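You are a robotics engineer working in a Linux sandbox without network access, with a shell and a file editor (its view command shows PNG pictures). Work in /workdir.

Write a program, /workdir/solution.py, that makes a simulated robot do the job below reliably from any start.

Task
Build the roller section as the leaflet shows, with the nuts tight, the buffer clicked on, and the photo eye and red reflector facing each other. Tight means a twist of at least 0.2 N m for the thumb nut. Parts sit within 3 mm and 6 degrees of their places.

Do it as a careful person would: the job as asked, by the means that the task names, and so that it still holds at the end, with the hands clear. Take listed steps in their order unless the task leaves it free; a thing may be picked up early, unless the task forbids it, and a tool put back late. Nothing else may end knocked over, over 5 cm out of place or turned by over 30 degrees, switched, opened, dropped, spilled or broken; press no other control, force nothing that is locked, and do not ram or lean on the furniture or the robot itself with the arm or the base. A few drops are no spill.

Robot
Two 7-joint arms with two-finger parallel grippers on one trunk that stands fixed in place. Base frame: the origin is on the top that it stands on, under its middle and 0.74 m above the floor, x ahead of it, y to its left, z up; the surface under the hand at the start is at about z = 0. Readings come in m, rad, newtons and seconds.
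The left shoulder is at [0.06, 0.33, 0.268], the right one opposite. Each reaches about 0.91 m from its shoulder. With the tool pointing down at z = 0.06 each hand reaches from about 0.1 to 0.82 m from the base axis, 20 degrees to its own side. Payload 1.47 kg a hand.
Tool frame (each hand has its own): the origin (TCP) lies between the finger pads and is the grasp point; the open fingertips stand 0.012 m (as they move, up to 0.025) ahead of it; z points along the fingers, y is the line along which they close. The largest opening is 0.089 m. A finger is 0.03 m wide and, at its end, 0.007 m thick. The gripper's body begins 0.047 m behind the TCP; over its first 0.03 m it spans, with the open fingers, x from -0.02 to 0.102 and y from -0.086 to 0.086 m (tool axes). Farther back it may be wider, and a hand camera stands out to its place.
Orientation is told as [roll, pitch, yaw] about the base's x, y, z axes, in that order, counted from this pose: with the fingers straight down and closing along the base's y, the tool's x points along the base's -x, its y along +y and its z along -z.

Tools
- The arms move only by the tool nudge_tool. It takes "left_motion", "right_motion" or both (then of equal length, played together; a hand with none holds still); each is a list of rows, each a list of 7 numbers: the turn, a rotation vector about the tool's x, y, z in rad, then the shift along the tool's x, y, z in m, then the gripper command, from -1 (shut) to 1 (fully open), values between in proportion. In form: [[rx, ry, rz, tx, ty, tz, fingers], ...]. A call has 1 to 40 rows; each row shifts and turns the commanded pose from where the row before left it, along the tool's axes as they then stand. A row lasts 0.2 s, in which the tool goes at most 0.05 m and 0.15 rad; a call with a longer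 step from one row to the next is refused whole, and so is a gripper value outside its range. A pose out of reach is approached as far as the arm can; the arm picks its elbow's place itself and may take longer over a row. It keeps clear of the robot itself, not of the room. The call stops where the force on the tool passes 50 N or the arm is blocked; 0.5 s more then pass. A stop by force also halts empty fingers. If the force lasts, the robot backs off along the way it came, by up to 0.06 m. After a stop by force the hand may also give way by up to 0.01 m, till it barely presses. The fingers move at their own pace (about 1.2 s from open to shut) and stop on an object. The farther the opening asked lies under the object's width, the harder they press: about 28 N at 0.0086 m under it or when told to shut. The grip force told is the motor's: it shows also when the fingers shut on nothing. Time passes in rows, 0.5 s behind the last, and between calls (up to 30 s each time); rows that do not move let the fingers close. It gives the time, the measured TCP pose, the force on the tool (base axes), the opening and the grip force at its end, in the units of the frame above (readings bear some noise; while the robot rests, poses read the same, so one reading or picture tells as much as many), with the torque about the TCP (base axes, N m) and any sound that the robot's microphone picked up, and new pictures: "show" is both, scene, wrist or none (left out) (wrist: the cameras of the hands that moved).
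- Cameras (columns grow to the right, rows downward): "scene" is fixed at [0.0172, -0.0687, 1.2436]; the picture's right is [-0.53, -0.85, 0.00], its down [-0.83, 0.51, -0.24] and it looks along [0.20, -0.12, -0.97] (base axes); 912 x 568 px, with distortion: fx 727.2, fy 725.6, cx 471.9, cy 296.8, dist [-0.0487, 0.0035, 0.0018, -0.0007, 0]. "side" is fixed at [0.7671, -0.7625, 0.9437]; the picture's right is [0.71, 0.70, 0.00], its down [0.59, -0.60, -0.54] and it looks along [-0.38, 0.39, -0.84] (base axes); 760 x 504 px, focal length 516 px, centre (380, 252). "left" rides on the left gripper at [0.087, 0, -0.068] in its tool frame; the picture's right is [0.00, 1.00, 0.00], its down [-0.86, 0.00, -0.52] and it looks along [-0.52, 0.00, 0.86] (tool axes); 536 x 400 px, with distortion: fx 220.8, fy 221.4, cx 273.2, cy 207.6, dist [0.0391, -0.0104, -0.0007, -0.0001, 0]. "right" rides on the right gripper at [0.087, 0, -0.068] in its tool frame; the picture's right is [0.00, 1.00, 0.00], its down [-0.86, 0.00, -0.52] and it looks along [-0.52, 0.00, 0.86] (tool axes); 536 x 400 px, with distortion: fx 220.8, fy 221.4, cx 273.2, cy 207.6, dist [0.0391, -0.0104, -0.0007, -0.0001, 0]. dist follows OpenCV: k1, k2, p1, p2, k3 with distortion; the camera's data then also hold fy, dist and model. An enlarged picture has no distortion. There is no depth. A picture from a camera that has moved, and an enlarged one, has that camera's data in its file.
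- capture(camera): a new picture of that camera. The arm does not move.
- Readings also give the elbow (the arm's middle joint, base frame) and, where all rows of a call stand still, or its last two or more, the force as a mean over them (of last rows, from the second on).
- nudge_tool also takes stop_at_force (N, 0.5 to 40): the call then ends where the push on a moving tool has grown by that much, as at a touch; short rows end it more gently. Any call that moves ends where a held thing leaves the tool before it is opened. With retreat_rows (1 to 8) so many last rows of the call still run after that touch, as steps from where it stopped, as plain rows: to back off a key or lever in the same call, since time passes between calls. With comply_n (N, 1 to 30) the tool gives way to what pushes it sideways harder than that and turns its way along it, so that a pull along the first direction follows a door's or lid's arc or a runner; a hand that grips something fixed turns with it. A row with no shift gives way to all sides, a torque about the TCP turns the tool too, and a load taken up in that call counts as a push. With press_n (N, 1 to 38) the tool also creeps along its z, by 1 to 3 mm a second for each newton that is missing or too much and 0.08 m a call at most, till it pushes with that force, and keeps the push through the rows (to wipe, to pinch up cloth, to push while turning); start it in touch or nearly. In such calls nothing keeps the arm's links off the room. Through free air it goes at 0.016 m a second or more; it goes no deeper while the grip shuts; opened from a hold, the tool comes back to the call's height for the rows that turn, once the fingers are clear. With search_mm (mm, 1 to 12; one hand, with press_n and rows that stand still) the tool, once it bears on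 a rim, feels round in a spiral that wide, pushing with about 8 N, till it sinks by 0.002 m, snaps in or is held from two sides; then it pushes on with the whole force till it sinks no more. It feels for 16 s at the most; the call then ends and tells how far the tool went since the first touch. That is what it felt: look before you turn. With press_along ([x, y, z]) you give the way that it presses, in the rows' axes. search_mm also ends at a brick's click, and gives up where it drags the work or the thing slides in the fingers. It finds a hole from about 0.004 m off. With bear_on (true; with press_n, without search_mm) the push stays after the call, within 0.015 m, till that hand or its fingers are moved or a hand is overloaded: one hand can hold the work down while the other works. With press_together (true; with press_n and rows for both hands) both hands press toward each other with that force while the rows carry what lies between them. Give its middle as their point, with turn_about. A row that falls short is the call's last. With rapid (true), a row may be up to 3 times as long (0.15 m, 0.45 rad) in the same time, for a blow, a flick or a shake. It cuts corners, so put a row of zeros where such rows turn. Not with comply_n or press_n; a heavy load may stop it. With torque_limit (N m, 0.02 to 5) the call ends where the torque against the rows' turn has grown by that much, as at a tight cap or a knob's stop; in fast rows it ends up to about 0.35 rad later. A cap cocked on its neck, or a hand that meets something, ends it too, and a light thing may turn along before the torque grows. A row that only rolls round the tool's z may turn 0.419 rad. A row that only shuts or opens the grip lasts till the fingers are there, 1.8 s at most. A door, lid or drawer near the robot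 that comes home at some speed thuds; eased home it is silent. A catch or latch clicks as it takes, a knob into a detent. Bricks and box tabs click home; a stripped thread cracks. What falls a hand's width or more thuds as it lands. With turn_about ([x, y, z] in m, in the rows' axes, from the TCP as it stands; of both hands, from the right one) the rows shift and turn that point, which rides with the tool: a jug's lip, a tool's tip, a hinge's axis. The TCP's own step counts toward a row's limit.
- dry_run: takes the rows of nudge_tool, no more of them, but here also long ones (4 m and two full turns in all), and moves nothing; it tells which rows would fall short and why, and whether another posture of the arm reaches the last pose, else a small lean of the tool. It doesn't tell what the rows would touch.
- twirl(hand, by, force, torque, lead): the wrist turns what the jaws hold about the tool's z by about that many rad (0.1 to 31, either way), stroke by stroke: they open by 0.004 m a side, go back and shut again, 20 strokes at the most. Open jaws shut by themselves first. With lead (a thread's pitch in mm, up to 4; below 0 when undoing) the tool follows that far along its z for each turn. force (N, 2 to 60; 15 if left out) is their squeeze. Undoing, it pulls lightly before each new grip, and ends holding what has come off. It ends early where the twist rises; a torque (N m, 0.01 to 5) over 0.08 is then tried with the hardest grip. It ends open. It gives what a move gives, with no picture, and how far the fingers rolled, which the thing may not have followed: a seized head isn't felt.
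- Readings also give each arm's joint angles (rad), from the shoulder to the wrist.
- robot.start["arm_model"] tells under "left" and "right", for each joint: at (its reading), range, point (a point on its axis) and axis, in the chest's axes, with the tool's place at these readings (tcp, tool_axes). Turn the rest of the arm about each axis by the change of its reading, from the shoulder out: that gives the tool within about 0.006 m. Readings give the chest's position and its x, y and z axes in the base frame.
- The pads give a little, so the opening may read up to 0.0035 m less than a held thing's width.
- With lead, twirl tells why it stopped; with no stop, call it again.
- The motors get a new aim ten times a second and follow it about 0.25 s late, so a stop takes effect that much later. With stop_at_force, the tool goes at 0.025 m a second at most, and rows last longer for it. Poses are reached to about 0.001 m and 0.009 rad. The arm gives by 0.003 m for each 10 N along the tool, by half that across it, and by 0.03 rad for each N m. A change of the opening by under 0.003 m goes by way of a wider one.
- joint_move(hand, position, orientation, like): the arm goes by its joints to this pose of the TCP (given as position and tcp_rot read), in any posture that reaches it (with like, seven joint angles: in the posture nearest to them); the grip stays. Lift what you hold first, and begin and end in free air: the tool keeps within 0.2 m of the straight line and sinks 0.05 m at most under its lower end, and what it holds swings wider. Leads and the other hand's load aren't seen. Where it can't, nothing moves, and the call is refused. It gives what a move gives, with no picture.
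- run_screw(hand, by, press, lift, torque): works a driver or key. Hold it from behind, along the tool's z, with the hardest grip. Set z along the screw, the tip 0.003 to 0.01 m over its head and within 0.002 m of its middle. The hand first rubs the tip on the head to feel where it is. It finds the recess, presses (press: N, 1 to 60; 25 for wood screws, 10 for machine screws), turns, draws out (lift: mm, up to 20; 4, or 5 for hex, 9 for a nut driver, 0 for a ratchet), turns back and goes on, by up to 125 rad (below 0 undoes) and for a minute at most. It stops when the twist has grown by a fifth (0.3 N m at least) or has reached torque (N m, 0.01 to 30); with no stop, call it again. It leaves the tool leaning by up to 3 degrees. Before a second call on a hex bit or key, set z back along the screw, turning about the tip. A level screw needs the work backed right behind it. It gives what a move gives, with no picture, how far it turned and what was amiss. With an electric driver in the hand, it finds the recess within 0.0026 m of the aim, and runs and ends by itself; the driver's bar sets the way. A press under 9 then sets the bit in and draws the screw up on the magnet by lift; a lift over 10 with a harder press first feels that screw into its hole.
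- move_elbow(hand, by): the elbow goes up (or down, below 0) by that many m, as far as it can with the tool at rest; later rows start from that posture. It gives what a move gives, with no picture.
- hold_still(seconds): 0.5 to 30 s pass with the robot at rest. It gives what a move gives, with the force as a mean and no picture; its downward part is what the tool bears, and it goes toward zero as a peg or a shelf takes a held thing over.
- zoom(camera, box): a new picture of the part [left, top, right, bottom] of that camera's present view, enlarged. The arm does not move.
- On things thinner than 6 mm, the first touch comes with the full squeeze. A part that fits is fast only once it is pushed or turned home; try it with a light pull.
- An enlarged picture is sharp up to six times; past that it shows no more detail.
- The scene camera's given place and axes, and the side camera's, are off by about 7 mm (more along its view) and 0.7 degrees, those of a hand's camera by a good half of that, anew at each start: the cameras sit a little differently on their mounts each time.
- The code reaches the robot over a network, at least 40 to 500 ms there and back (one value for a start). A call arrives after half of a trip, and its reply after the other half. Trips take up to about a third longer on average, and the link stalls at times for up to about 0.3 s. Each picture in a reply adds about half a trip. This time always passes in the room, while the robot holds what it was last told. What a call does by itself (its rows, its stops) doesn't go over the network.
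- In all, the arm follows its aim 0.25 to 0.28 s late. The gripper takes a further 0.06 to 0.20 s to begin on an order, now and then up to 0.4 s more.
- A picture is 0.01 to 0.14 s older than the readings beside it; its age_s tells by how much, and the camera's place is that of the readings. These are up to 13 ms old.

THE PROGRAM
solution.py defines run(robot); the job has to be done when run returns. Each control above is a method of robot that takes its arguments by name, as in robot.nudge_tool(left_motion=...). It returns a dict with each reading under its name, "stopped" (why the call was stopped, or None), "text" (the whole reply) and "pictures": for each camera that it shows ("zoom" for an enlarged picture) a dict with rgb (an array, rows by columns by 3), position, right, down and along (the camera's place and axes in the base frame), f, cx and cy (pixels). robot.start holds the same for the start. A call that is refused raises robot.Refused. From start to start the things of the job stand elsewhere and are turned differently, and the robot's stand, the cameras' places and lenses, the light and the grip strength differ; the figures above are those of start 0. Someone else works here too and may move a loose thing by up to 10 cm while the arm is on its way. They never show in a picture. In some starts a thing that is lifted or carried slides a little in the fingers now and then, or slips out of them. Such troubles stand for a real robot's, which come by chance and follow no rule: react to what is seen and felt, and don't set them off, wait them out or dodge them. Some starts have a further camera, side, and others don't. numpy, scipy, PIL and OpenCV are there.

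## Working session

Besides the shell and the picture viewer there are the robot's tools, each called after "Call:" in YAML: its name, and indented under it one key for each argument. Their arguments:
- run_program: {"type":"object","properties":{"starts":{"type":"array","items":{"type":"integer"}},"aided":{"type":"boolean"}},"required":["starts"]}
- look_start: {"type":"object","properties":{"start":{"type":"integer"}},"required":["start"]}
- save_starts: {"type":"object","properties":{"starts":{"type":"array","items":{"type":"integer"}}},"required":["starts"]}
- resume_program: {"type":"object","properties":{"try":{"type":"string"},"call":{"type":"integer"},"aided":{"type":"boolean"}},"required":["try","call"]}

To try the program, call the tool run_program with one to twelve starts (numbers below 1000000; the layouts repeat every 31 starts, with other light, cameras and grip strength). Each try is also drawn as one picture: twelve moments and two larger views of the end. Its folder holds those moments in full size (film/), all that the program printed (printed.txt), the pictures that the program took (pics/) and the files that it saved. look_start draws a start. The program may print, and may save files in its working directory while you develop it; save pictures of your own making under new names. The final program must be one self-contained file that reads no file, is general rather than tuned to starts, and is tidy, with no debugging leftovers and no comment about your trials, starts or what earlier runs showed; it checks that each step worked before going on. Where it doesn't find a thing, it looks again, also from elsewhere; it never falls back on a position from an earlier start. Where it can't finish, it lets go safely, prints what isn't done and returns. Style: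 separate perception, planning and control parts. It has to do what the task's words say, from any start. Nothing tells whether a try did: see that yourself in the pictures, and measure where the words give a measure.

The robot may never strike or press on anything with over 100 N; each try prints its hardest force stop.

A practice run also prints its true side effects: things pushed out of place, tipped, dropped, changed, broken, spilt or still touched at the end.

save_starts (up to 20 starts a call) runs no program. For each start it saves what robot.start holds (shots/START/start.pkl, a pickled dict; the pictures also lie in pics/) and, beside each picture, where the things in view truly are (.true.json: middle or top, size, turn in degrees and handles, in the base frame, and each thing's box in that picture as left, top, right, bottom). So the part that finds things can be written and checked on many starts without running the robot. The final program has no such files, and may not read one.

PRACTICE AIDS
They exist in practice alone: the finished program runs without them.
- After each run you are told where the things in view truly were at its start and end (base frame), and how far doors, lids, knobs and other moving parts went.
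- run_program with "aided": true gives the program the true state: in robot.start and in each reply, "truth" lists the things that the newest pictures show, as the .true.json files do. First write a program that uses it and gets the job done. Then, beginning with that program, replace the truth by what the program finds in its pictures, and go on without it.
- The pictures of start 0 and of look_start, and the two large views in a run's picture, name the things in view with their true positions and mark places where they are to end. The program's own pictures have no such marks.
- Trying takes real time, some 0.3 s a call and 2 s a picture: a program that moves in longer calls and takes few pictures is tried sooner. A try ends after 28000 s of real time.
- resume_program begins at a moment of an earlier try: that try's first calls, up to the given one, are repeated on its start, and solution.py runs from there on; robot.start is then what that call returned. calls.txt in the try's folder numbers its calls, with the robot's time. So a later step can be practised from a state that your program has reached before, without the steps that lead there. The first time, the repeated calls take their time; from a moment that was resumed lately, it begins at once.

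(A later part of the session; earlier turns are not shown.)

Call:
run_program:
  starts: [5,9,2,7,10,11]
  aided: true

```text
start 5: the program ran to its end; ended at 1132 s after 451 calls; force stops 0; side effects: none; picture: runs/016_start5/film.png
truly, at the start (base frame, m): conveyor bed plate middle [0.421, -0.048, 0.046], turned -84.0 degrees; slotted side rail middle [0.388, -0.289, 0.018], turned 3.0 degrees; guide bar middle [0.365, -0.399, 0.009], turned -2.0 degrees; slotted side rail middle [0.358, -0.348, 0.018], turned -3.0 degrees; guide bar middle [0.548, -0.479, 0.009], turned -8.0 degrees; steel roller middle [0.202, 0.272, 0.022], turned -88.0 degrees; steel roller middle [0.295, 0.274, 0.022], turned -88.0 degrees; steel roller middle [0.645, 0.364, 0.016], turned -9.0 degrees; red rubber roller middle [0.308, 0.481, 0.016], turned -178.0 degrees; steel roller middle [0.249, 0.273, 0.022], turned -88.0 degrees; red rubber roller middle [0.388, 0.277, 0.022], turned -88.0 degrees; end stop middle [0.247, 0.414, 0.031], turned -86.0 degrees; post sleeve middle [0.247, -0.035, 0.028], turned 22.0 degrees; post sleeve middle [0.133, -0.121, 0.028], turned -32.0 degrees; photo eye middle [0.096, 0.033, 0.011], turned -25.0 degrees; reflector middle [0.091, 0.222, 0.011], turned -165.0 degrees
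truly, at the end (base frame, m): conveyor bed plate middle [0.421, -0.048, 0.046], turned -84.0 degrees; slotted side rail middle [0.349, -0.038, 0.028], turned 96.0 degrees; guide bar middle [0.365, -0.399, 0.009], turned -2.0 degrees; slotted side rail middle [0.488, -0.025, 0.028], turned 96.0 degrees; guide bar middle [0.488, -0.025, 0.055], turned 96.0 degrees; steel roller middle [0.202, 0.272, 0.022], turned -88.0 degrees; steel roller middle [0.297, 0.275, 0.022], turned -88.0 degrees; steel roller middle [0.407, 0.083, 0.038], turned 6.0 degrees; red rubber roller middle [0.308, 0.481, 0.016], turned -178.0 degrees; steel roller middle [0.413, 0.037, 0.038], turned -175.0 degrees; red rubber roller middle [0.389, 0.277, 0.022], turned -88.0 degrees; end stop middle [0.436, -0.214, 0.041], turned -84.0 degrees; post sleeve middle [0.52, -0.068, 0.038], turned -85.0 degrees; post sleeve middle [0.326, -0.088, 0.038], turned 5.0 degrees; photo eye middle [0.333, -0.087, 0.077], turned -84.0 degrees; reflector middle [0.516, -0.068, 0.077], turned -84.0 degrees
[43] stock lacking: [] weak: []
[94] a steel roller is no longer where it was
[106] steel roller in slot 1: the left arm did not get where it should (stopped in row 7 (left hand): the held thing left the tool; the commanded pose is now the measured one)
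[213] end stop: the end stop has left the fingers
[214] end stop: the left arm did not get where it should (stopped in row 1 (left hand): the held thing left the tool; the commanded pose is now the measured one)
[335] photo eye: the right arm did not get where it should (stopped in row 21 (right hand): the held thing left the tool; the commanded pose is now the measured one)
[351] photo eye: the fingers met something above the photo eye
[365] a photo eye is no longer where it was
[395] photo eye: the right arm did not get where it should (stopped in row 12 (right hand): the held thing left the tool; the commanded pose is now the measured one)
[451] end; done 12 t 1132 cpu 233

start 9: the program ran to its end; ended at 902 s after 320 calls; force stops 0; side effects: none; picture: runs/016_start9/film.png
truly, at the start (base frame, m): conveyor bed plate middle [0.434, -0.022, 0.046], turned -92.0 degrees; slotted side rail middle [0.283, -0.244, 0.018], turned 2.0 degrees; guide bar middle [0.46, -0.48, 0.009], turned -6.0 degrees; slotted side rail middle [0.365, -0.348, 0.018], turned -177.0 degrees; guide bar middle [0.483, -0.423, 0.009], turned 0.0 degrees; steel roller middle [0.466, 0.501, 0.016], turned -54.0 degrees; steel roller middle [0.396, 0.305, 0.022], turned -88.0 degrees; steel roller middle [0.535, 0.309, 0.022], turned -88.0 degrees; red rubber roller middle [0.442, 0.306, 0.022], turned -88.0 degrees; steel roller middle [0.349, 0.303, 0.022], turned -88.0 degrees; red rubber roller middle [0.489, 0.308, 0.022], turned -88.0 degrees; end stop middle [0.276, 0.444, 0.031], turned -84.0 degrees; post sleeve middle [0.178, -0.299, 0.028], turned -80.0 degrees; post sleeve middle [0.483, -0.244, 0.028], turned 143.0 degrees; photo eye middle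 [0.263, -0.136, 0.011], turned -153.0 degrees; reflector middle [0.183, 0.288, 0.011], turned 172.0 degrees
truly, at the end (base frame, m): conveyor bed plate middle [0.433, -0.022, 0.046], turned -92.0 degrees; slotted side rail middle [0.505, -0.007, 0.028], turned -92.0 degrees; guide bar middle [0.46, -0.48, 0.009], turned -6.0 degrees; slotted side rail middle [0.364, -0.003, 0.028], turned -92.0 degrees; guide bar middle [0.504, -0.008, 0.055], turned 89.0 degrees; steel roller middle [0.435, 0.11, 0.038], turned -2.0 degrees; steel roller middle [0.396, 0.305, 0.022], turned -88.0 degrees; steel roller middle [0.536, 0.309, 0.022], turned -88.0 degrees; red rubber roller middle [0.443, 0.306, 0.022], turned -88.0 degrees; steel roller middle [0.437, 0.065, 0.038], turned -2.0 degrees; red rubber roller middle [0.49, 0.308, 0.022], turned -88.0 degrees; end stop middle [0.428, -0.188, 0.041], turned -92.0 degrees; post sleeve middle [0.334, -0.048, 0.038], turned -91.0 degrees; post sleeve middle [0.531, -0.054, 0.038], turned 178.0 degrees; photo eye middle [0.341, -0.049, 0.077], turned -92.0 degrees; reflector middle [0.526, -0.055, 0.077], turned -91.0 degrees
[41] stock lacking: [] weak: []
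[320] end; done 12 t 902 cpu 125

start 2: the program ran to its end; ended at 257 s after 88 calls; force stops 0; side effects: none; picture: runs/016_start2/film.png
truly, at the start (base frame, m): conveyor bed plate middle [0.424, 0.198, 0.046], turned -90.0 degrees; slotted side rail middle [0.383, -0.046, 0.018], turned 2.0 degrees; guide bar middle [0.42, -0.151, 0.009], turned 5.0 degrees; slotted side rail middle [0.296, -0.093, 0.018], turned -2.0 degrees; guide bar middle [0.344, -0.238, 0.009], turned 166.0 degrees; steel roller middle [0.141, 0.501, 0.016], turned -101.0 degrees; steel roller middle [0.338, 0.5, 0.022], turned -90.0 degrees; steel roller middle [0.571, 0.512, 0.016], turned -83.0 degrees; red rubber roller middle [0.384, 0.5, 0.022], turned -90.0 degrees; steel roller middle [0.291, 0.5, 0.022], turned -90.0 degrees; red rubber roller middle [0.345, 0.746, 0.016], turned 36.0 degrees; end stop middle [0.228, 0.644, 0.031], turned -104.0 degrees; post sleeve middle [0.061, 0.151, 0.028], turned -144.0 degrees; post sleeve middle [0.076, 0.192, 0.028], turned 95.0 degrees; photo eye middle [0.165, 0.388, 0.011], turned -155.0 degrees; reflector middle [0.21, 0.133, 0.011], turned 170.0 degrees
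truly, at the end (base frame, m): conveyor bed plate middle [0.424, 0.198, 0.046], turned -90.0 degrees; slotted side rail middle [0.494, 0.214, 0.028], turned 90.0 degrees; guide bar middle [0.42, -0.151, 0.009], turned 5.0 degrees; slotted side rail middle [0.342, 0.215, 0.028], turned 85.0 degrees; guide bar middle [0.344, -0.238, 0.009], turned 166.0 degrees; steel roller middle [0.141, 0.501, 0.016], turned -101.0 degrees; steel roller middle [0.338, 0.5, 0.022], turned -90.0 degrees; steel roller middle [0.571, 0.512, 0.016], turned -83.0 degrees; red rubber roller middle [0.384, 0.5, 0.022], turned -90.0 degrees; steel roller middle [0.291, 0.5, 0.022], turned -90.0 degrees; red rubber roller middle [0.345, 0.746, 0.016], turned 36.0 degrees; end stop middle [0.228, 0.644, 0.031], turned -104.0 degrees; post sleeve middle [0.061, 0.151, 0.028], turned -144.0 degrees; post sleeve middle [0.076, 0.192, 0.028], turned 95.0 degrees; photo eye middle [0.165, 0.388, 0.011], turned -155.0 degrees; reflector middle [0.21, 0.133, 0.011], turned 170.0 degrees
[41] stock lacking: [] weak: []
[87] side rail 2: the side rail is not in its place
[87] side rail 2: no way was found to bring the side rail to its place
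[87] side rail 2: no way was found to bring the side rail to its place
[87] side rail 2: no way was found to bring the side rail to its place
[87] side rail 2: no way was found to bring the side rail to its place
[87] side rail 2: no way was found to bring the side rail to its place
[87] side rail 2: no way was found to bring the side rail to its place
[87] side rail 2: no way was found to bring the side rail to its place
[87] side rail 2: no way was found to bring the side rail to its place
[87] side rail 2: no way was found to bring the side rail to its place
[87] side rail 2: no way was found to bring the side rail to its place
[87] side rail 2: no way was found to bring the side rail to its place
[87] side rail 2: no way was found to bring the side rail to its place
[87] side rail 2: no way was found to bring the side rail to its place
[87] Giving up: side rail 2 could not be built in. Not done: side rail 2, steel roller in slot 1, steel roller in slot 2, guide bar 1, thumb nut 1, end stop, buffer, post sleeve 1, post sleeve 2, photo eye
[88] end; done 1 t 257 cpu 1053

start 7: the program ran to its end; ended at 771 s after 322 calls; force stops 0; side effects: none; picture: runs/016_start7/film.png
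truly, at the start (base frame, m): conveyor bed plate middle [0.425, 0.121, 0.046], turned -88.0 degrees; slotted side rail middle [0.338, -0.132, 0.018], turned 2.0 degrees; guide bar middle [0.36, -0.241, 0.009], turned 0.0 degrees; slotted side rail middle [0.344, -0.197, 0.018], turned -4.0 degrees; guide bar middle [0.292, -0.392, 0.009], turned 28.0 degrees; steel roller middle [0.258, 0.405, 0.022], turned -89.0 degrees; steel roller middle [0.351, 0.407, 0.022], turned -89.0 degrees; steel roller middle [0.345, 0.622, 0.016], turned -45.0 degrees; red rubber roller middle [0.271, 0.226, 0.016], turned -89.0 degrees; steel roller middle [0.305, 0.406, 0.022], turned -89.0 degrees; red rubber roller middle [0.566, 0.548, 0.016], turned 176.0 degrees; end stop middle [0.211, 0.561, 0.031], turned -109.0 degrees; post sleeve middle [0.202, 0.294, 0.028], turned 36.0 degrees; post sleeve middle [0.068, -0.054, 0.028], turned 55.0 degrees; photo eye middle [0.087, 0.039, 0.011], turned 179.0 degrees; reflector middle [0.217, 0.204, 0.011], turned -95.0 degrees
truly, at the end (base frame, m): conveyor bed plate middle [0.425, 0.121, 0.046], turned -88.0 degrees; slotted side rail middle [0.354, 0.137, 0.028], turned -89.0 degrees; guide bar middle [0.495, 0.14, 0.055], turned -88.0 degrees; slotted side rail middle [0.495, 0.14, 0.028], turned 92.0 degrees; guide bar middle [0.292, -0.392, 0.009], turned 28.0 degrees; steel roller middle [0.258, 0.405, 0.022], turned -89.0 degrees; steel roller middle [0.421, 0.207, 0.038], turned -179.0 degrees; steel roller middle [0.42, 0.254, 0.038], turned -178.0 degrees; red rubber roller middle [0.271, 0.226, 0.016], turned -89.0 degrees; steel roller middle [0.303, 0.406, 0.022], turned -89.0 degrees; red rubber roller middle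 [0.566, 0.548, 0.016], turned 176.0 degrees; end stop middle [0.43, -0.045, 0.041], turned -89.0 degrees; post sleeve middle [0.202, 0.294, 0.028], turned 36.0 degrees; photo eye middle [0.087, 0.039, 0.011], turned 179.0 degrees; reflector middle [0.217, 0.204, 0.011], turned -95.0 degrees; thumb nut middle [0.158, 0.453, 0.008], turned -36.0 degrees
[39] stock lacking: [] weak: []
[70] side rail 2: the left arm did not get where it should (stopped in row 7 (left hand): the held thing left the tool; the commanded pose is now the measured one)
[146] guide bar 1: the left arm did not get where it should (stopped in row 8 (left hand): the held thing left the tool; the commanded pose is now the measured one)
[196] thumb nut 1: the thumb nut is not in its place
[225] thumb nut 1: the thumb nut is not in its place
[294] buffer: the right arm did not get where it should (it fell short)
[296] buffer: the right arm did not get where it should (it fell short)
[298] buffer: the right arm did not get where it should (it fell short)
[300] buffer: the right arm did not get where it should (it fell short)
[302] buffer: the right arm did not get where it should (it fell short)
[304] buffer: the right arm did not get where it should (it fell short)
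[306] buffer: the right arm did not get where it should (it fell short)
[308] buffer: the right arm did not get where it should (it fell short)
[310] buffer: the right arm did not get where it should (it fell short)
[312] buffer: the right arm did not get where it should (it fell short)
[314] buffer: the right arm did not get where it should (it fell short)
[316] buffer: the right arm did not get where it should (it fell short)
[318] buffer: the right arm did not get where it should (it fell short)
[320] buffer: the right arm did not get where it should (it fell short)
[320] Giving up: buffer could not be built in. Not done: buffer, post sleeve 1, post sleeve 2, photo eye, reflector
[322] The hand could not be put away: the right arm did not get where it should (it fell short)
[322] end; done 7 t 771 cpu 137

start 10: the program ran to its end; ended at 1753 s after 656 calls; force stops 1, the hardest at 50 N; side effects: none; picture: runs/016_start10/film.png
truly, at the start (base frame, m): conveyor bed plate middle [0.44, -0.094, 0.046], turned -90.0 degrees; slotted side rail middle [0.368, -0.336, 0.018], turned -4.0 degrees; guide bar middle [0.364, -0.44, 0.009], turned 176.0 degrees; slotted side rail middle [0.4, -0.39, 0.018], turned 2.0 degrees; guide bar middle [0.472, -0.516, 0.009], turned -12.0 degrees; steel roller middle [0.229, 0.217, 0.022], turned -100.0 degrees; steel roller middle [0.321, 0.201, 0.022], turned -100.0 degrees; steel roller middle [0.371, 0.403, 0.016], turned -154.0 degrees; red rubber roller middle [0.112, 0.117, 0.016], turned -110.0 degrees; steel roller middle [0.275, 0.209, 0.022], turned -100.0 degrees; red rubber roller middle [0.413, 0.185, 0.022], turned -100.0 degrees; end stop middle [0.272, 0.326, 0.031], turned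 -90.0 degrees; post sleeve middle [0.22, -0.133, 0.028], turned 150.0 degrees; post sleeve middle [0.217, -0.217, 0.028], turned 104.0 degrees; photo eye middle [0.169, -0.332, 0.011], turned -104.0 degrees; reflector middle [0.099, -0.192, 0.011], turned 96.0 degrees
truly, at the end (base frame, m): conveyor bed plate middle [0.44, -0.094, 0.046], turned -90.0 degrees; slotted side rail middle [0.509, -0.076, 0.028], turned 90.0 degrees; guide bar middle [0.364, -0.44, 0.009], turned 176.0 degrees; slotted side rail middle [0.369, -0.077, 0.028], turned 90.0 degrees; guide bar middle [0.509, -0.078, 0.055], turned 90.0 degrees; steel roller middle [0.438, -0.007, 0.038], turned -180.0 degrees; steel roller middle [0.321, 0.203, 0.022], turned -100.0 degrees; steel roller middle [0.437, 0.038, 0.038], turned -180.0 degrees; red rubber roller middle [0.112, 0.117, 0.016], turned -110.0 degrees; steel roller middle [0.276, 0.209, 0.022], turned -100.0 degrees; red rubber roller middle [0.414, 0.185, 0.022], turned -100.0 degrees; end stop middle [0.272, 0.326, 0.031], turned -90.0 degrees; post sleeve middle [0.22, -0.133, 0.028], turned 150.0 degrees; post sleeve middle [0.217, -0.217, 0.028], turned 104.0 degrees; photo eye middle [0.169, -0.332, 0.011], turned -104.0 degrees; reflector middle [0.099, -0.192, 0.011], turned 96.0 degrees
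[43] stock lacking: [] weak: []
[114] steel roller in slot 2: the left arm did not get where it should (stopped in row 7 (left hand): the held thing left the tool; the commanded pose is now the measured one)
[216] thumb nut 1: the thumb nut did not get tight
[234] thumb nut 1: the fingers met something above the thumb nut
[267] thumb nut 1: the thumb nut did not get tight
[300] thumb nut 1: the thumb nut did not get tight
[337] thumb nut 1: the thumb nut did not get tight
[372] thumb nut 1: the thumb nut did not get tight
[408] thumb nut 1: the thumb nut did not get tight
[442] thumb nut 1: the thumb nut did not get tight
[478] thumb nut 1: the thumb nut did not get tight
[515] thumb nut 1: the thumb nut did not get tight
[550] thumb nut 1: the thumb nut did not get tight
[585] thumb nut 1: the thumb nut did not get tight
[619] thumb nut 1: the thumb nut did not get tight
[653] thumb nut 1: the thumb nut did not get tight
[653] Giving up: thumb nut 1 could not be built in. Not done: thumb nut 1, end stop, buffer, post sleeve 1, post sleeve 2, photo eye, reflector
[656] end; done 5 t 1753 cpu 396

start 11: the program ran to its end; ended at 2160 s after 622 calls; force stops 2, the hardest at 50 N; side effects: none; picture: runs/016_start11/film.png
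truly, at the start (base frame, m): conveyor bed plate middle [0.447, -0.024, 0.046], turned -89.0 degrees; slotted side rail middle [0.517, -0.459, 0.018], turned 5.0 degrees; guide bar middle [0.385, -0.35, 0.009], turned -3.0 degrees; slotted side rail middle [0.369, -0.296, 0.018], turned -2.0 degrees; guide bar middle [0.371, -0.398, 0.009], turned -1.0 degrees; steel roller middle [0.245, 0.325, 0.022], turned -102.0 degrees; steel roller middle [0.336, 0.305, 0.022], turned -102.0 degrees; steel roller middle [0.472, 0.275, 0.022], turned -102.0 degrees; red rubber roller middle [0.541, 0.476, 0.016], turned -133.0 degrees; steel roller middle [0.225, 0.013, 0.016], turned -36.0 degrees; red rubber roller middle [0.427, 0.285, 0.022], turned -102.0 degrees; end stop middle [0.176, 0.443, 0.031], turned -82.0 degrees; post sleeve middle [0.221, 0.118, 0.028], turned 86.0 degrees; post sleeve middle [0.283, -0.222, 0.028], turned 120.0 degrees; photo eye middle [0.287, 0.165, 0.011], turned -17.0 degrees; reflector middle [0.111, -0.188, 0.011], turned -61.0 degrees
truly, at the end (base frame, m): conveyor bed plate middle [0.446, -0.023, 0.046], turned -89.0 degrees; slotted side rail middle [0.376, -0.007, 0.028], turned 92.0 degrees; guide bar middle [0.516, -0.004, 0.055], turned 92.0 degrees; slotted side rail middle [0.516, -0.004, 0.028], turned 92.0 degrees; guide bar middle [0.371, -0.398, 0.009], turned -1.0 degrees; steel roller middle [0.245, 0.325, 0.022], turned -102.0 degrees; steel roller middle [0.444, 0.064, 0.038], turned -178.0 degrees; steel roller middle [0.472, 0.275, 0.022], turned -102.0 degrees; red rubber roller middle [0.541, 0.476, 0.016], turned -133.0 degrees; steel roller middle [0.441, 0.11, 0.038], turned -178.0 degrees; red rubber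 roller middle [0.427, 0.285, 0.022], turned -102.0 degrees; end stop middle [0.176, 0.443, 0.031], turned -82.0 degrees; post sleeve middle [0.221, 0.118, 0.028], turned 86.0 degrees; post sleeve middle [0.283, -0.222, 0.028], turned 120.0 degrees; photo eye middle [0.287, 0.165, 0.011], turned -17.0 degrees; reflector middle [0.111, -0.188, 0.011], turned -61.0 degrees
[39] stock lacking: [] weak: []
[171] thumb nut 1: the thumb nut is not in its place
[222] thumb nut 1: the thumb nut did not get tight
[256] thumb nut 1: the thumb nut did not get tight
[289] thumb nut 1: the thumb nut did not get tight
[316] thumb nut 1: the thumb nut did not get tight
[350] thumb nut 1: the thumb nut did not get tight
[384] thumb nut 1: the thumb nut did not get tight
[417] thumb nut 1: the thumb nut did not get tight
[452] thumb nut 1: the thumb nut did not get tight
[487] thumb nut 1: the thumb nut did not get tight
[524] thumb nut 1: the thumb nut did not get tight
[558] thumb nut 1: the thumb nut did not get tight
[584] thumb nut 1: the thumb nut did not get tight
[619] thumb nut 1: the thumb nut did not get tight
[619] Giving up: thumb nut 1 could not be built in. Not done: thumb nut 1, end stop, buffer, post sleeve 1, post sleeve 2, photo eye, reflector
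[622] end; done 5 t 2160 cpu 395
```

```bash
cd /workdir && for r in 016_start5 016_start9; do echo == $r; cat runs/$r/notes.txt | sed 's/ cpu=[0-9]*//; s/ t=[0-9]*//; s/the commanded pose.*//' | cut -c1-150 ; done
```

```text
== 016_start5
[43] stock lacking: [] weak: []
[49]   near side rail 0.86 [np.float64(0.79)] [-0.2 -0.1]
[56]   in hand side rail 0.61 [-0.8  0.  -0.2] 0.1
[57]   plate 0.84 [-0.1 -0.2]
[64]   verify 0.87 [-0.6 -0.3  0.8] 0.1
[64] side rail 1: done
[69]   near side rail 0.91 [np.float64(0.78)] [-0.7 -0.1]
[76]   in hand side rail 0.64 [-0.4  0.   1.4] 0.0
[77]   plate 0.7 [-0.6  0.2]
[85]   verify 0.89 [0.5 1.2 1.2] -0.3
[85] side rail 2: done
[91]   near steel roller 0.03 [np.float64(1.0)] [0.  0.7]
[94] a steel roller is no longer where it was
[101]   near steel roller 0.75 [np.float64(1.0)] [-0.1  0.2]
[106] steel roller in slot 1: the left arm did not get where it should (stopped in row 7 (left hand): the held thing left the tool; 
[114]   near steel roller 0.81 [np.float64(1.0)] [-0.3  0.3]
[121]   in hand steel roller 1.1 [-0.2  0.  -0.7] 0.0
[122]   plate 0.75 [-0.2 -0.5]
[130]   verify 0.98 [-0.1  0.4  1.3] 0.3
[130] steel roller in slot 1: done
[136]   near steel roller 0.9 [np.float64(1.0)] [ 0.6 -0.1]
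[146]   in hand steel roller 1.04 [ 0.1  0.  -0.7] 0.1
[147]   plate 0.69 [-0.  -0.5]
[155]   verify 0.89 [-1.1 -0.1 -0.5] -0.5
[155] steel roller in slot 2: done
[160]   near guide bar 1.02 [np.float64(0.82)] [-1.  0.]
[167]   in hand guide bar 0.88 [0.  0.  0.4] 1.0
[168]   plate 0.71 [1.2 1.4]
[174]   verify 0.96 [-2.3 -1.1 -0.3] -0.0
[174] guide bar 1: done
[179]   near thumb nut 0.75 [np.float64(1.0)] [-0.6 -1.3]
[185]   in hand thumb nut 0.88 [-4.4  0.   1.5] -0.2
[186]   plate 0.65 [-1.2 -1.4]
[193]   verify 1.05 [ 1.3 -2.   4.6] -0.3
[195]   plate 0.67 [ 0.  -0.1]
[199]   twirl 18.675 False None -2.5
[200]   twirl 15.708 False None -4.7
[201]   twirl 3.857 True the twist at the wrist rose to the torque asked for -5.3
[202] thumb nut 1: done
[208]   near end stop 1.0 [np.float64(1.0)] [-0.4  0.2]
[213] end stop: the end stop has left the fingers
[214] end stop: the left arm did not get where it should (stopped in row 1 (left hand): the held thing left the tool; 
[247]   near end stop 0.99 [np.float64(1.0)] [ 0.1 -0.2]
[255]   in hand end stop 1.01 [-0.4  0.  -0.1] -0.2
[256]   plate 0.64 [0.1 1.6]
[262]   verify 1.06 [-0.1  0.2  0.2] 0.2
[262] end stop: done
[267]   near buffer 0.84 [np.float64(1.0)] [ 0.2 -0.1]
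[274]   in hand buffer 0.76 [-0.3  0.  -0.9] 2.0
[275]   plate 0.74 [0.5 0.3]
[283]   verify 0.95 [ 0.3 -0.2  2.8] 0.0
[283] buffer: done
[288]   near post sleeve 0.97 [np.float64(1.0)] [-0.   0.1]
[294]   in hand post sleeve 0.75 [-1.   0.   0.4] 0.9
[295]   plate 0.77 [ 0.3 -0.9]
[304]   verify 0.91 [ 0.2 -1.4  2.2] -0.2
[304] post sleeve 1: done
[310]   near post sleeve 0.94 [np.float64(1.0)] [0.1 0.1]
[317]   in hand post sleeve 0.79 [-0.2 -0.  -0.1] 0.3
[318]   plate 0.71 [-0.   0.7]
[323]   verify 1.0 [1.  0.9 2.3] -0.3
[323] post sleeve 2: done
[329]   near photo eye 0.89 [np.float64(1.0)] [-0.1 -0.8]
[335] photo eye: the right arm did not get where it should (stopped in row 21 (right hand): the held thing left the tool; 
[345]   near photo eye 0.1 [np.float64(1.0)] [-0.1  0.2]
[351] photo eye: the fingers met something above the photo eye
[365] a photo eye is no longer where it was
[372]   near photo eye 0.83 [np.float64(1.0)] [-0.4 -0.1]
[379]   in hand photo eye 0.95 [-1.6  0.   0.8] -0.7
[389]   near photo eye 0.86 [np.float64(1.0)] [-0.2  0.3]
[395] photo eye: the right arm did not get where it should (stopped in row 12 (right hand): the held thing left the tool; 
[402]   near photo eye 0.91 [np.float64(1.0)] [-0.4 -0.2]
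[408]   in hand photo eye 0.97 [-1.4 -0.   0.6] -1.0
[409]   plate 0.7 [-0.4 -0.1]
[415]   verify 0.91 [0.2 0.  0.3] 0.4
[415] photo eye: done
[421]   near reflector 0.97 [np.float64(1.0)] [-0.1  0.3]
[427]   in hand reflector 0.22 [-1.4  0.   0. ] -0.2
[437]   near reflector 0.96 [np.float64(1.0)] [-0.  -0.1]
[443]   in hand reflector 0.89 [-1.   0.   0.2] -0.9
[444]   plate 0.66 [-0.9 -0.4]
[450]   verify 0.97 [0.4 0.2 0.2] 0.5
[450] reflector: done
[451] end; done 12 t 1132 cpu 233
== 016_start9
[41] stock lacking: [] weak: []
[46]   near side rail 0.89 [np.float64(0.76)] [-0.3  0.4]
[52]   in hand side rail 0.55 [ 0.6 -0.  -0.9] 2.8
[53]   plate 0.8 [0.1 0.1]
[61]   verify 0.91 [-0.3  0.9  1.3] 0.1
[61] side rail 1: done
[67]   near side rail 0.86 [np.float64(0.79)] [0.3 0.1]
[73]   in hand side rail 0.67 [-1.  -0.   0.5] 0.1
[74]   plate 0.7 [0.5 1. ]
[79]   verify 0.88 [ 1.5 -0.3  0. ] 0.2
[79] side rail 2: done
[85]   near steel roller 0.87 [np.float64(1.0)] [0.  0.1]
[91]   in hand steel roller 1.18 [ 0.3 -0.  -1. ] -0.2
[92]   plate 0.59 [-0.2 -1.2]
[98]   verify 0.98 [-0.2 -0.3  1.1] -0.1
[98] steel roller in slot 1: done
[103]   near steel roller 0.96 [np.float64(1.0)] [ 0.3 -0.1]
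[110]   in hand steel roller 1.11 [ 0.3 -0.  -0.9] -0.2
[111]   plate 0.61 [0.5 0.4]
[117]   verify 0.88 [-1.4  0.4  0.4] 0.1
[117] steel roller in slot 2: done
[123]   near guide bar 1.01 [np.float64(0.82)] [0.3 0. ]
[129]   in hand guide bar 0.94 [-3.  -0.   0.7] 0.2
[130]   plate 0.69 [-1.3  1.2]
[136]   verify 0.98 [ 2.3  0.6 -2.9] 0.0
[136] guide bar 1: done
[142]   near thumb nut 1.03 [np.float64(1.0)] [-0.5  0.9]
[148]   in hand thumb nut 1.07 [-2.5  0.   0.2] -0.7
[149]   plate 0.64 [1.4 0.4]
[156]   verify 1.08 [ 0.4 -2.8  4.2] -0.3
[158]   plate 0.62 [-0.7 -0.5]
[161]   twirl 19.024 False None -2.9
[162]   twirl 15.533 False None -4.9
[163]   twirl 3.857 True the twist at the wrist rose to the torque asked for -6.4
[164] thumb nut 1: done
[169]   near end stop 1.0 [np.float64(1.0)] [-0.1  0.2]
[175]   in hand end stop 1.0 [-0.3 -0.  -0.2] -0.3
[176]   plate 0.59 [-0.7 -0.6]
[182]   verify 1.07 [-0.5 -0.7 -0.3] 0.1
[182] end stop: done
[187]   near buffer 0.86 [np.float64(1.0)] [-0.1  0.3]
[195]   in hand buffer 0.64 [ 0.2 -0.  -1.3] 1.8
[196]   plate 0.63 [-0.   0.3]
[202]   verify 0.95 [0.1 0.2 2.3] -0.1
[202] buffer: done
[208]   near post sleeve 0.79 [np.float64(1.0)] [0.6 0.1]
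[214]   in hand post sleeve 0.77 [-1.2 -0.   0.9] 0.8
[215]   plate 0.56 [-0.3  0. ]
[221]   verify 0.8 [0.3 1.4 1.5] 0.1
[221] post sleeve 1: done
[230]   near post sleeve 0.97 [np.float64(1.0)] [ 0.1 -0.1]
[236]   in hand post sleeve 0.24 [-0.6 -0.   0.5] 0.9
[248]   near post sleeve 1.0 [np.float64(1.0)] [ 0.7 -0.1]
[254]   in hand post sleeve 0.58 [-0.8 -0.   1.1] 0.6
[255]   plate 0.62 [0.  0.6]
[264]   verify 1.01 [0.4 1.1 1.7] -0.1
[264] post sleeve 2: done
[269]   near photo eye 0.86 [np.float64(1.0)] [-0.2  0. ]
[275]   in hand photo eye 0.81 [-1.8 -0.   1.5] -1.2
[276]   plate 0.63 [-0.1 -0.2]
[281]   verify 0.85 [ 0.5 -1.2 -1.1] 0.3
[281] photo eye: done
[290]   near reflector 0.97 [np.float64(1.0)] [0.2 0.1]
[296]   in hand reflector 0.28 [-1.3 -0.   0.7] -0.2
[306]   near reflector 0.96 [np.float64(1.0)] [ 0.3 -0.2]
[312]   in hand reflector 0.96 [-1.1 -0.   0.6] -0.6
[313]   plate 0.58 [ 0.2 -0.9]
[319]   verify 0.98 [0.6 0.5 0.3] 0.7
[319] reflector: done
[320] end; done 12 t 902 cpu 125
```

View /workdir/runs/016_start9/film.png

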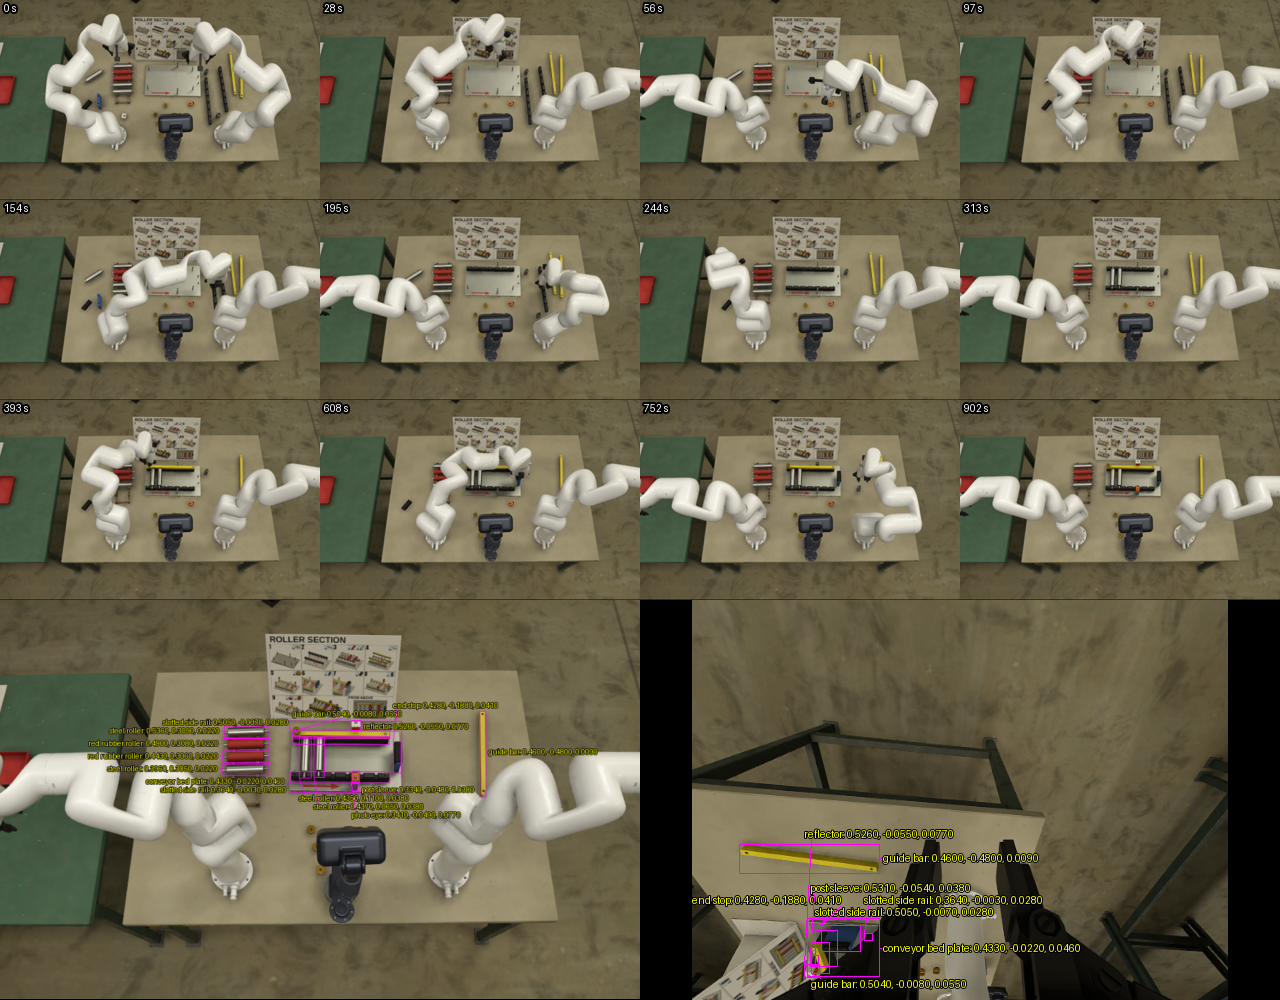

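```bash
cd /workdir && ./tr 016_start2 62 88 | cut -c1-230; cat runs/016_start7/notes.txt | sed 's/ cpu=[0-9]*//; s/ t=[0-9]*//; s/the commanded pose.*//; s/np.float64//' | cut -c1-130 | head -62
```

```text
62 nudge l 14r d[-361.0 65.9 0.3] g40  -> t160 [296.7 -96.2 249.7] [-0.002 0.002 3.101] F[0.3 0.0 -0.5] T[0.01 0.00 0.01] o39.6
63 zoom l 
64 nudge l 6r d[-0.7 -2.5 157.7] g40  -> t163 [294.8 -91.7 92.3] [-0.002 0.002 3.101] F[0.2 -0.5 0.5] T[-0.01 0.04 0.00] o39.6
65 zoom l 
    # near side rail 0.87 [np.float64(0.78)] [-0.5 -0.2]
66 nudge l 4r d[1.2 2.0 28.3] g40 stop_at_force=6 -> t165 [296.1 -94.1 63.2] [-0.002 0.002 3.101] F[-0.4 0.1 -0.7] T[0.00 -0.01 -0.04] o39.6
67 nudge l 5r d[-0.2 -0.4 31.2] g40 stop_at_force=6 -> t167 [295.2 -93.1 33.2] [-0.003 0.002 3.101] F[0.8 0.1 -0.3] T[0.01 -0.02 -0.01] o39.6
68 nudge l 2r d[0.0 0.0 0.0] g0  -> t169 [295.3 -93.0 33.3] [-0.003 0.002 3.101] F[-0.6 0.1 1.8] T[0.00 0.24 -0.10] o16.1
69 nudge l 9r d[0.5 0.5 -216.7] g0  -> t171 [296.9 -93.8 249.7] [0.004 -0.005 3.103] F[0.2 1.0 -1.4] T[-0.01 0.02 -0.01] o16.1
70 nudge l 14r d[235.5 -211.3 -1.3] g0  -> t175 [353.1 213.5 249.4] [-0.007 0.007 -1.578] F[-0.1 -0.2 -1.5] T[0.00 0.00 0.01] o16.1
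71 zoom l 
    # in hand side rail 0.65 [-0.1  0.  -0.5] -0.1
72 zoom l 
    # plate 0.57 [-2.8  2.1]
73 nudge l 5r d[2.5 -1.6 133.1] g0  -> t177 [352.0 215.8 117.6] [0.000 -0.003 -1.581] F[0.0 0.2 -1.2] T[0.01 0.02 0.03] o16.1
74 nudge l 3r d[0.6 -0.8 1.3] g0  -> t178 [351.3 216.5 116.1] [-0.002 -0.003 -1.581] F[-0.5 0.6 -1.4] T[-0.01 0.00 -0.03] o16.1
75 nudge l 9r d[0.0 0.1 74.8] g0 stop_at_force=8 -> t180 [350.8 215.7 107.2] [0.002 -0.002 -1.581] F[-0.2 0.3 0.9] T[0.19 -0.02 0.09] o16.1 STOP stopped in row 2 (left hand): the force on the tool changed by as much as was asked; 
76 nudge l 2r d[0.0 0.0 0.0] g0 press_n=8 search_mm=4 -> t185 [348.8 214.4 94.9] [0.005 -0.082 -1.614] F[0.6 0.6 0.2] T[0.00 -0.03 0.04] o16.1 STOP stopped in row 2 (left hand): it sank and bears again, or is held from two sides; 
77 nudge l 7r d[4.4 -0.3 53.4] g0 stop_at_force=8 -> t186 [348.7 214.7 93.7] [0.003 -0.080 -1.614] F[-0.2 0.6 -2.0] T[0.00 -0.01 0.00] o16.1 STOP stopped in row 1 (left hand): the force on the tool changed by as much as was asked;
78 nudge l 2r d[0.0 0.0 0.0] g0 press_n=8 search_mm=4 -> t206 [342.2 215.8 40.6] [0.006 -0.084 -1.674] F[-1.6 -1.3 7.0] T[-0.09 0.19 0.57] o16.4
79 nudge l 2r d[0.0 0.0 0.0] g26  -> t208 [342.2 216.0 40.6] [0.002 -0.084 -1.660] F[0.8 -1.0 0.3] T[0.01 0.02 0.00] o25.5
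80 nudge l 9r d[-18.0 13.0 -208.5] g26  -> t211 [353.6 216.7 246.9] [0.003 -0.084 -1.693] F[-0.3 0.0 -0.6] T[-0.02 0.04 -0.01] o25.5
81 zoom l 
    # verify 0.18 [ 0.2 -0.8  0.9] -0.2
82 nudge l 8r d[-0.2 -2.4 6.9] g26  -> t213 [349.8 214.9 240.2] [-0.002 -0.002 -2.321] F[1.2 0.3 -0.6] T[0.00 0.00 0.01] o25.5
83 zoom l 
    # verify 0.21 [ 0.5 -0.6 -0.9] -0.4
84 nudge l 20r d[0.5 -1.9 0.2] g26  -> t219 [351.9 216.8 240.3] [-0.003 -0.005 1.566] F[0.0 -0.3 -0.2] T[0.00 0.03 -0.03] o25.5
85 zoom l 
    # verify 0.15 [ 2.2 -1.3  0.8] 1.0
86 nudge l 12r d[-0.8 0.2 -119.7] g26  -> t222 [350.1 216.8 360.1] [0.000 -0.002 2.770] F[0.1 -0.1 0.1] T[0.02 0.01 0.01] o25.5
87 zoom l 
    # side rail 2: the side rail is not in its place
    # side rail 2: no way was found to bring the side rail to its place
    # side rail 2: no way was found to bring the side rail to its place
    # side rail 2: no way was found to bring the side rail to its place
    # side rail 2: no way was found to bring the side rail to its place
    # side rail 2: no way was found to bring the side rail to its place
    # side rail 2: no way was found to bring the side rail to its place
    # side rail 2: no way was found to bring the side rail to its place
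    # side rail 2: no way was found to bring the side rail to its place
    # side rail 2: no way was found to bring the side rail to its place
    # side rail 2: no way was found to bring the side rail to its place
    # side rail 2: no way was found to bring the side rail to its place
    # side rail 2: no way was found to bring the side rail to its place
    # side rail 2: no way was found to bring the side rail to its place
    # Giving up: side rail 2 could not be built in. Not done: side rail 2, steel roller in slot 1, steel roller in slot 2, guide bar 1, thumb nut 1, end stop, buffer, post sleeve 1, post sleeve 2, photo eye, reflector
88 nudge l 22r d[153.5 -760.5 -0.1] g26  -> t257 [105.0 831.1 360.5] [0.006 0.002 -1.658] F[0.1 0.9 0.3] T[-0.04 0.00 0.02] o25.5
    # end; done 1 t 257 cpu 1053
[39] stock lacking: [] weak: []
[44]   near side rail 0.9 [(0.78)] [-0.1 -0.2]
[51]   in hand side rail 0.66 [-1.   0.   0.3] -0.1
[52]   plate 0.85 [0.  0.7]
[60]   verify 0.93 [0.4 0.4 0.8] -0.3
[60] side rail 1: done
[65]   near side rail 0.91 [(0.78)] [-0.2  0. ]
[70] side rail 2: the left arm did not get where it should (stopped in row 7 (left hand): the held thing left the tool; 
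[79]   near side rail 0.92 [(0.79)] [-0.3 -0.2]
[86]   in hand side rail 0.65 [-0.4  0.  -0.2] 0.2
[87]   plate 0.7 [0.9 0.4]
[94]   verify 0.95 [ 1.6 -0.9  0.8] -0.4
[94] side rail 2: done
[99]   near steel roller 0.94 [(1.0)] [0. 0.]
[106]   in hand steel roller 1.16 [ 0.   0.  -0.6] -0.1
[107]   plate 0.67 [-1.1 -1.4]
[113]   verify 1.01 [ 0.9 -0.7  0.8] 0.2
[113] steel roller in slot 1: done
[118]   near steel roller 0.95 [(1.0)] [-0.  -0.4]
[128]   in hand steel roller 1.14 [-0.3  0.  -0.6] -0.1
[129]   plate 0.64 [-0.3 -1. ]
[136]   verify 0.68 [-0.7  1.   3. ] -0.9
[136] steel roller in slot 2: done
[141]   near guide bar 1.03 [(0.82)] [-0.3 -0.2]
[146] guide bar 1: the left arm did not get where it should (stopped in row 8 (left hand): the held thing left the tool; 
[154]   near guide bar 1.05 [(0.83)] [-0.3 -0.1]
[161]   in hand guide bar 0.86 [0.  0.  0.8] 0.2
[162]   plate 0.65 [-0.1  1.6]
[170]   verify 1.04 [-2.2  0.2 -3. ] 0.1
[170] guide bar 1: done
[175]   near thumb nut 0.85 [(1.0)] [-1.5  1.7]
[181]   in hand thumb nut 1.12 [-6.   0.   1.4] -0.4
[182]   plate 0.71 [ 0.3 -0.1]
[190]   verify 0.25 [-0.3  2.3  1.2] -3.0
[192]   verify 0.31 [-1.  -1.2  5.4] -0.2
[194]   verify 0.22 [ 1.8 -2.3  0.4] -1.7
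[196] thumb nut 1: the thumb nut is not in its place
[201]   near thumb nut 1.01 [(1.0)] [0.2 0.6]
[208]   in hand thumb nut 1.11 [-4.   0.   1.2] -0.2
[209]   plate 0.7 [0.  0.2]
[219]   verify 0.27 [-0.2  1.7  0.6] -0.7
[221]   verify 0.36 [ 0.2 -1.1  0. ] 2.3
[223]   verify 0.15 [ 1.  -2.5 -0. ] 2.0
[225] thumb nut 1: the thumb nut is not in its place
[230]   near thumb nut 1.0 [(1.0)] [-0.6  0.2]
[238]   in hand thumb nut 1.14 [-3.3  0.   1.4] -0.3
[239]   plate 0.71 [0.6 0.2]
[247]   verify 0.93 [ 0.1 -2.3  6.6] 1.1
[249]   plate 0.7 [-0.6 -0.5]
[253]   twirl 18.5 False None -3.2
[254]   twirl 15.708 False None -5.3
[255]   twirl 3.875 True the twist at the wrist rose to the torque asked for -6.1
[256] thumb nut 1: done
[261]   near end stop 1.02 [(1.0)] [ 0.1 -0.7]
[268]   in hand end stop 1.03 [-0.4  0.   7.3] -1.5
[269]   plate 0.61 [-0.2  0.2]
[274]   verify 1.07 [ 0.5  0.1 -0.5] -0.3
[274] end stop: done
[294] buffer: the right arm did not get where it should (it fell short)
[296] buffer: the right arm did not get where it should (it fell short)
[298] buffer: the right arm did not get where it should (it fell short)
[300] buffer: the right arm did not get where it should (it fell short)
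```

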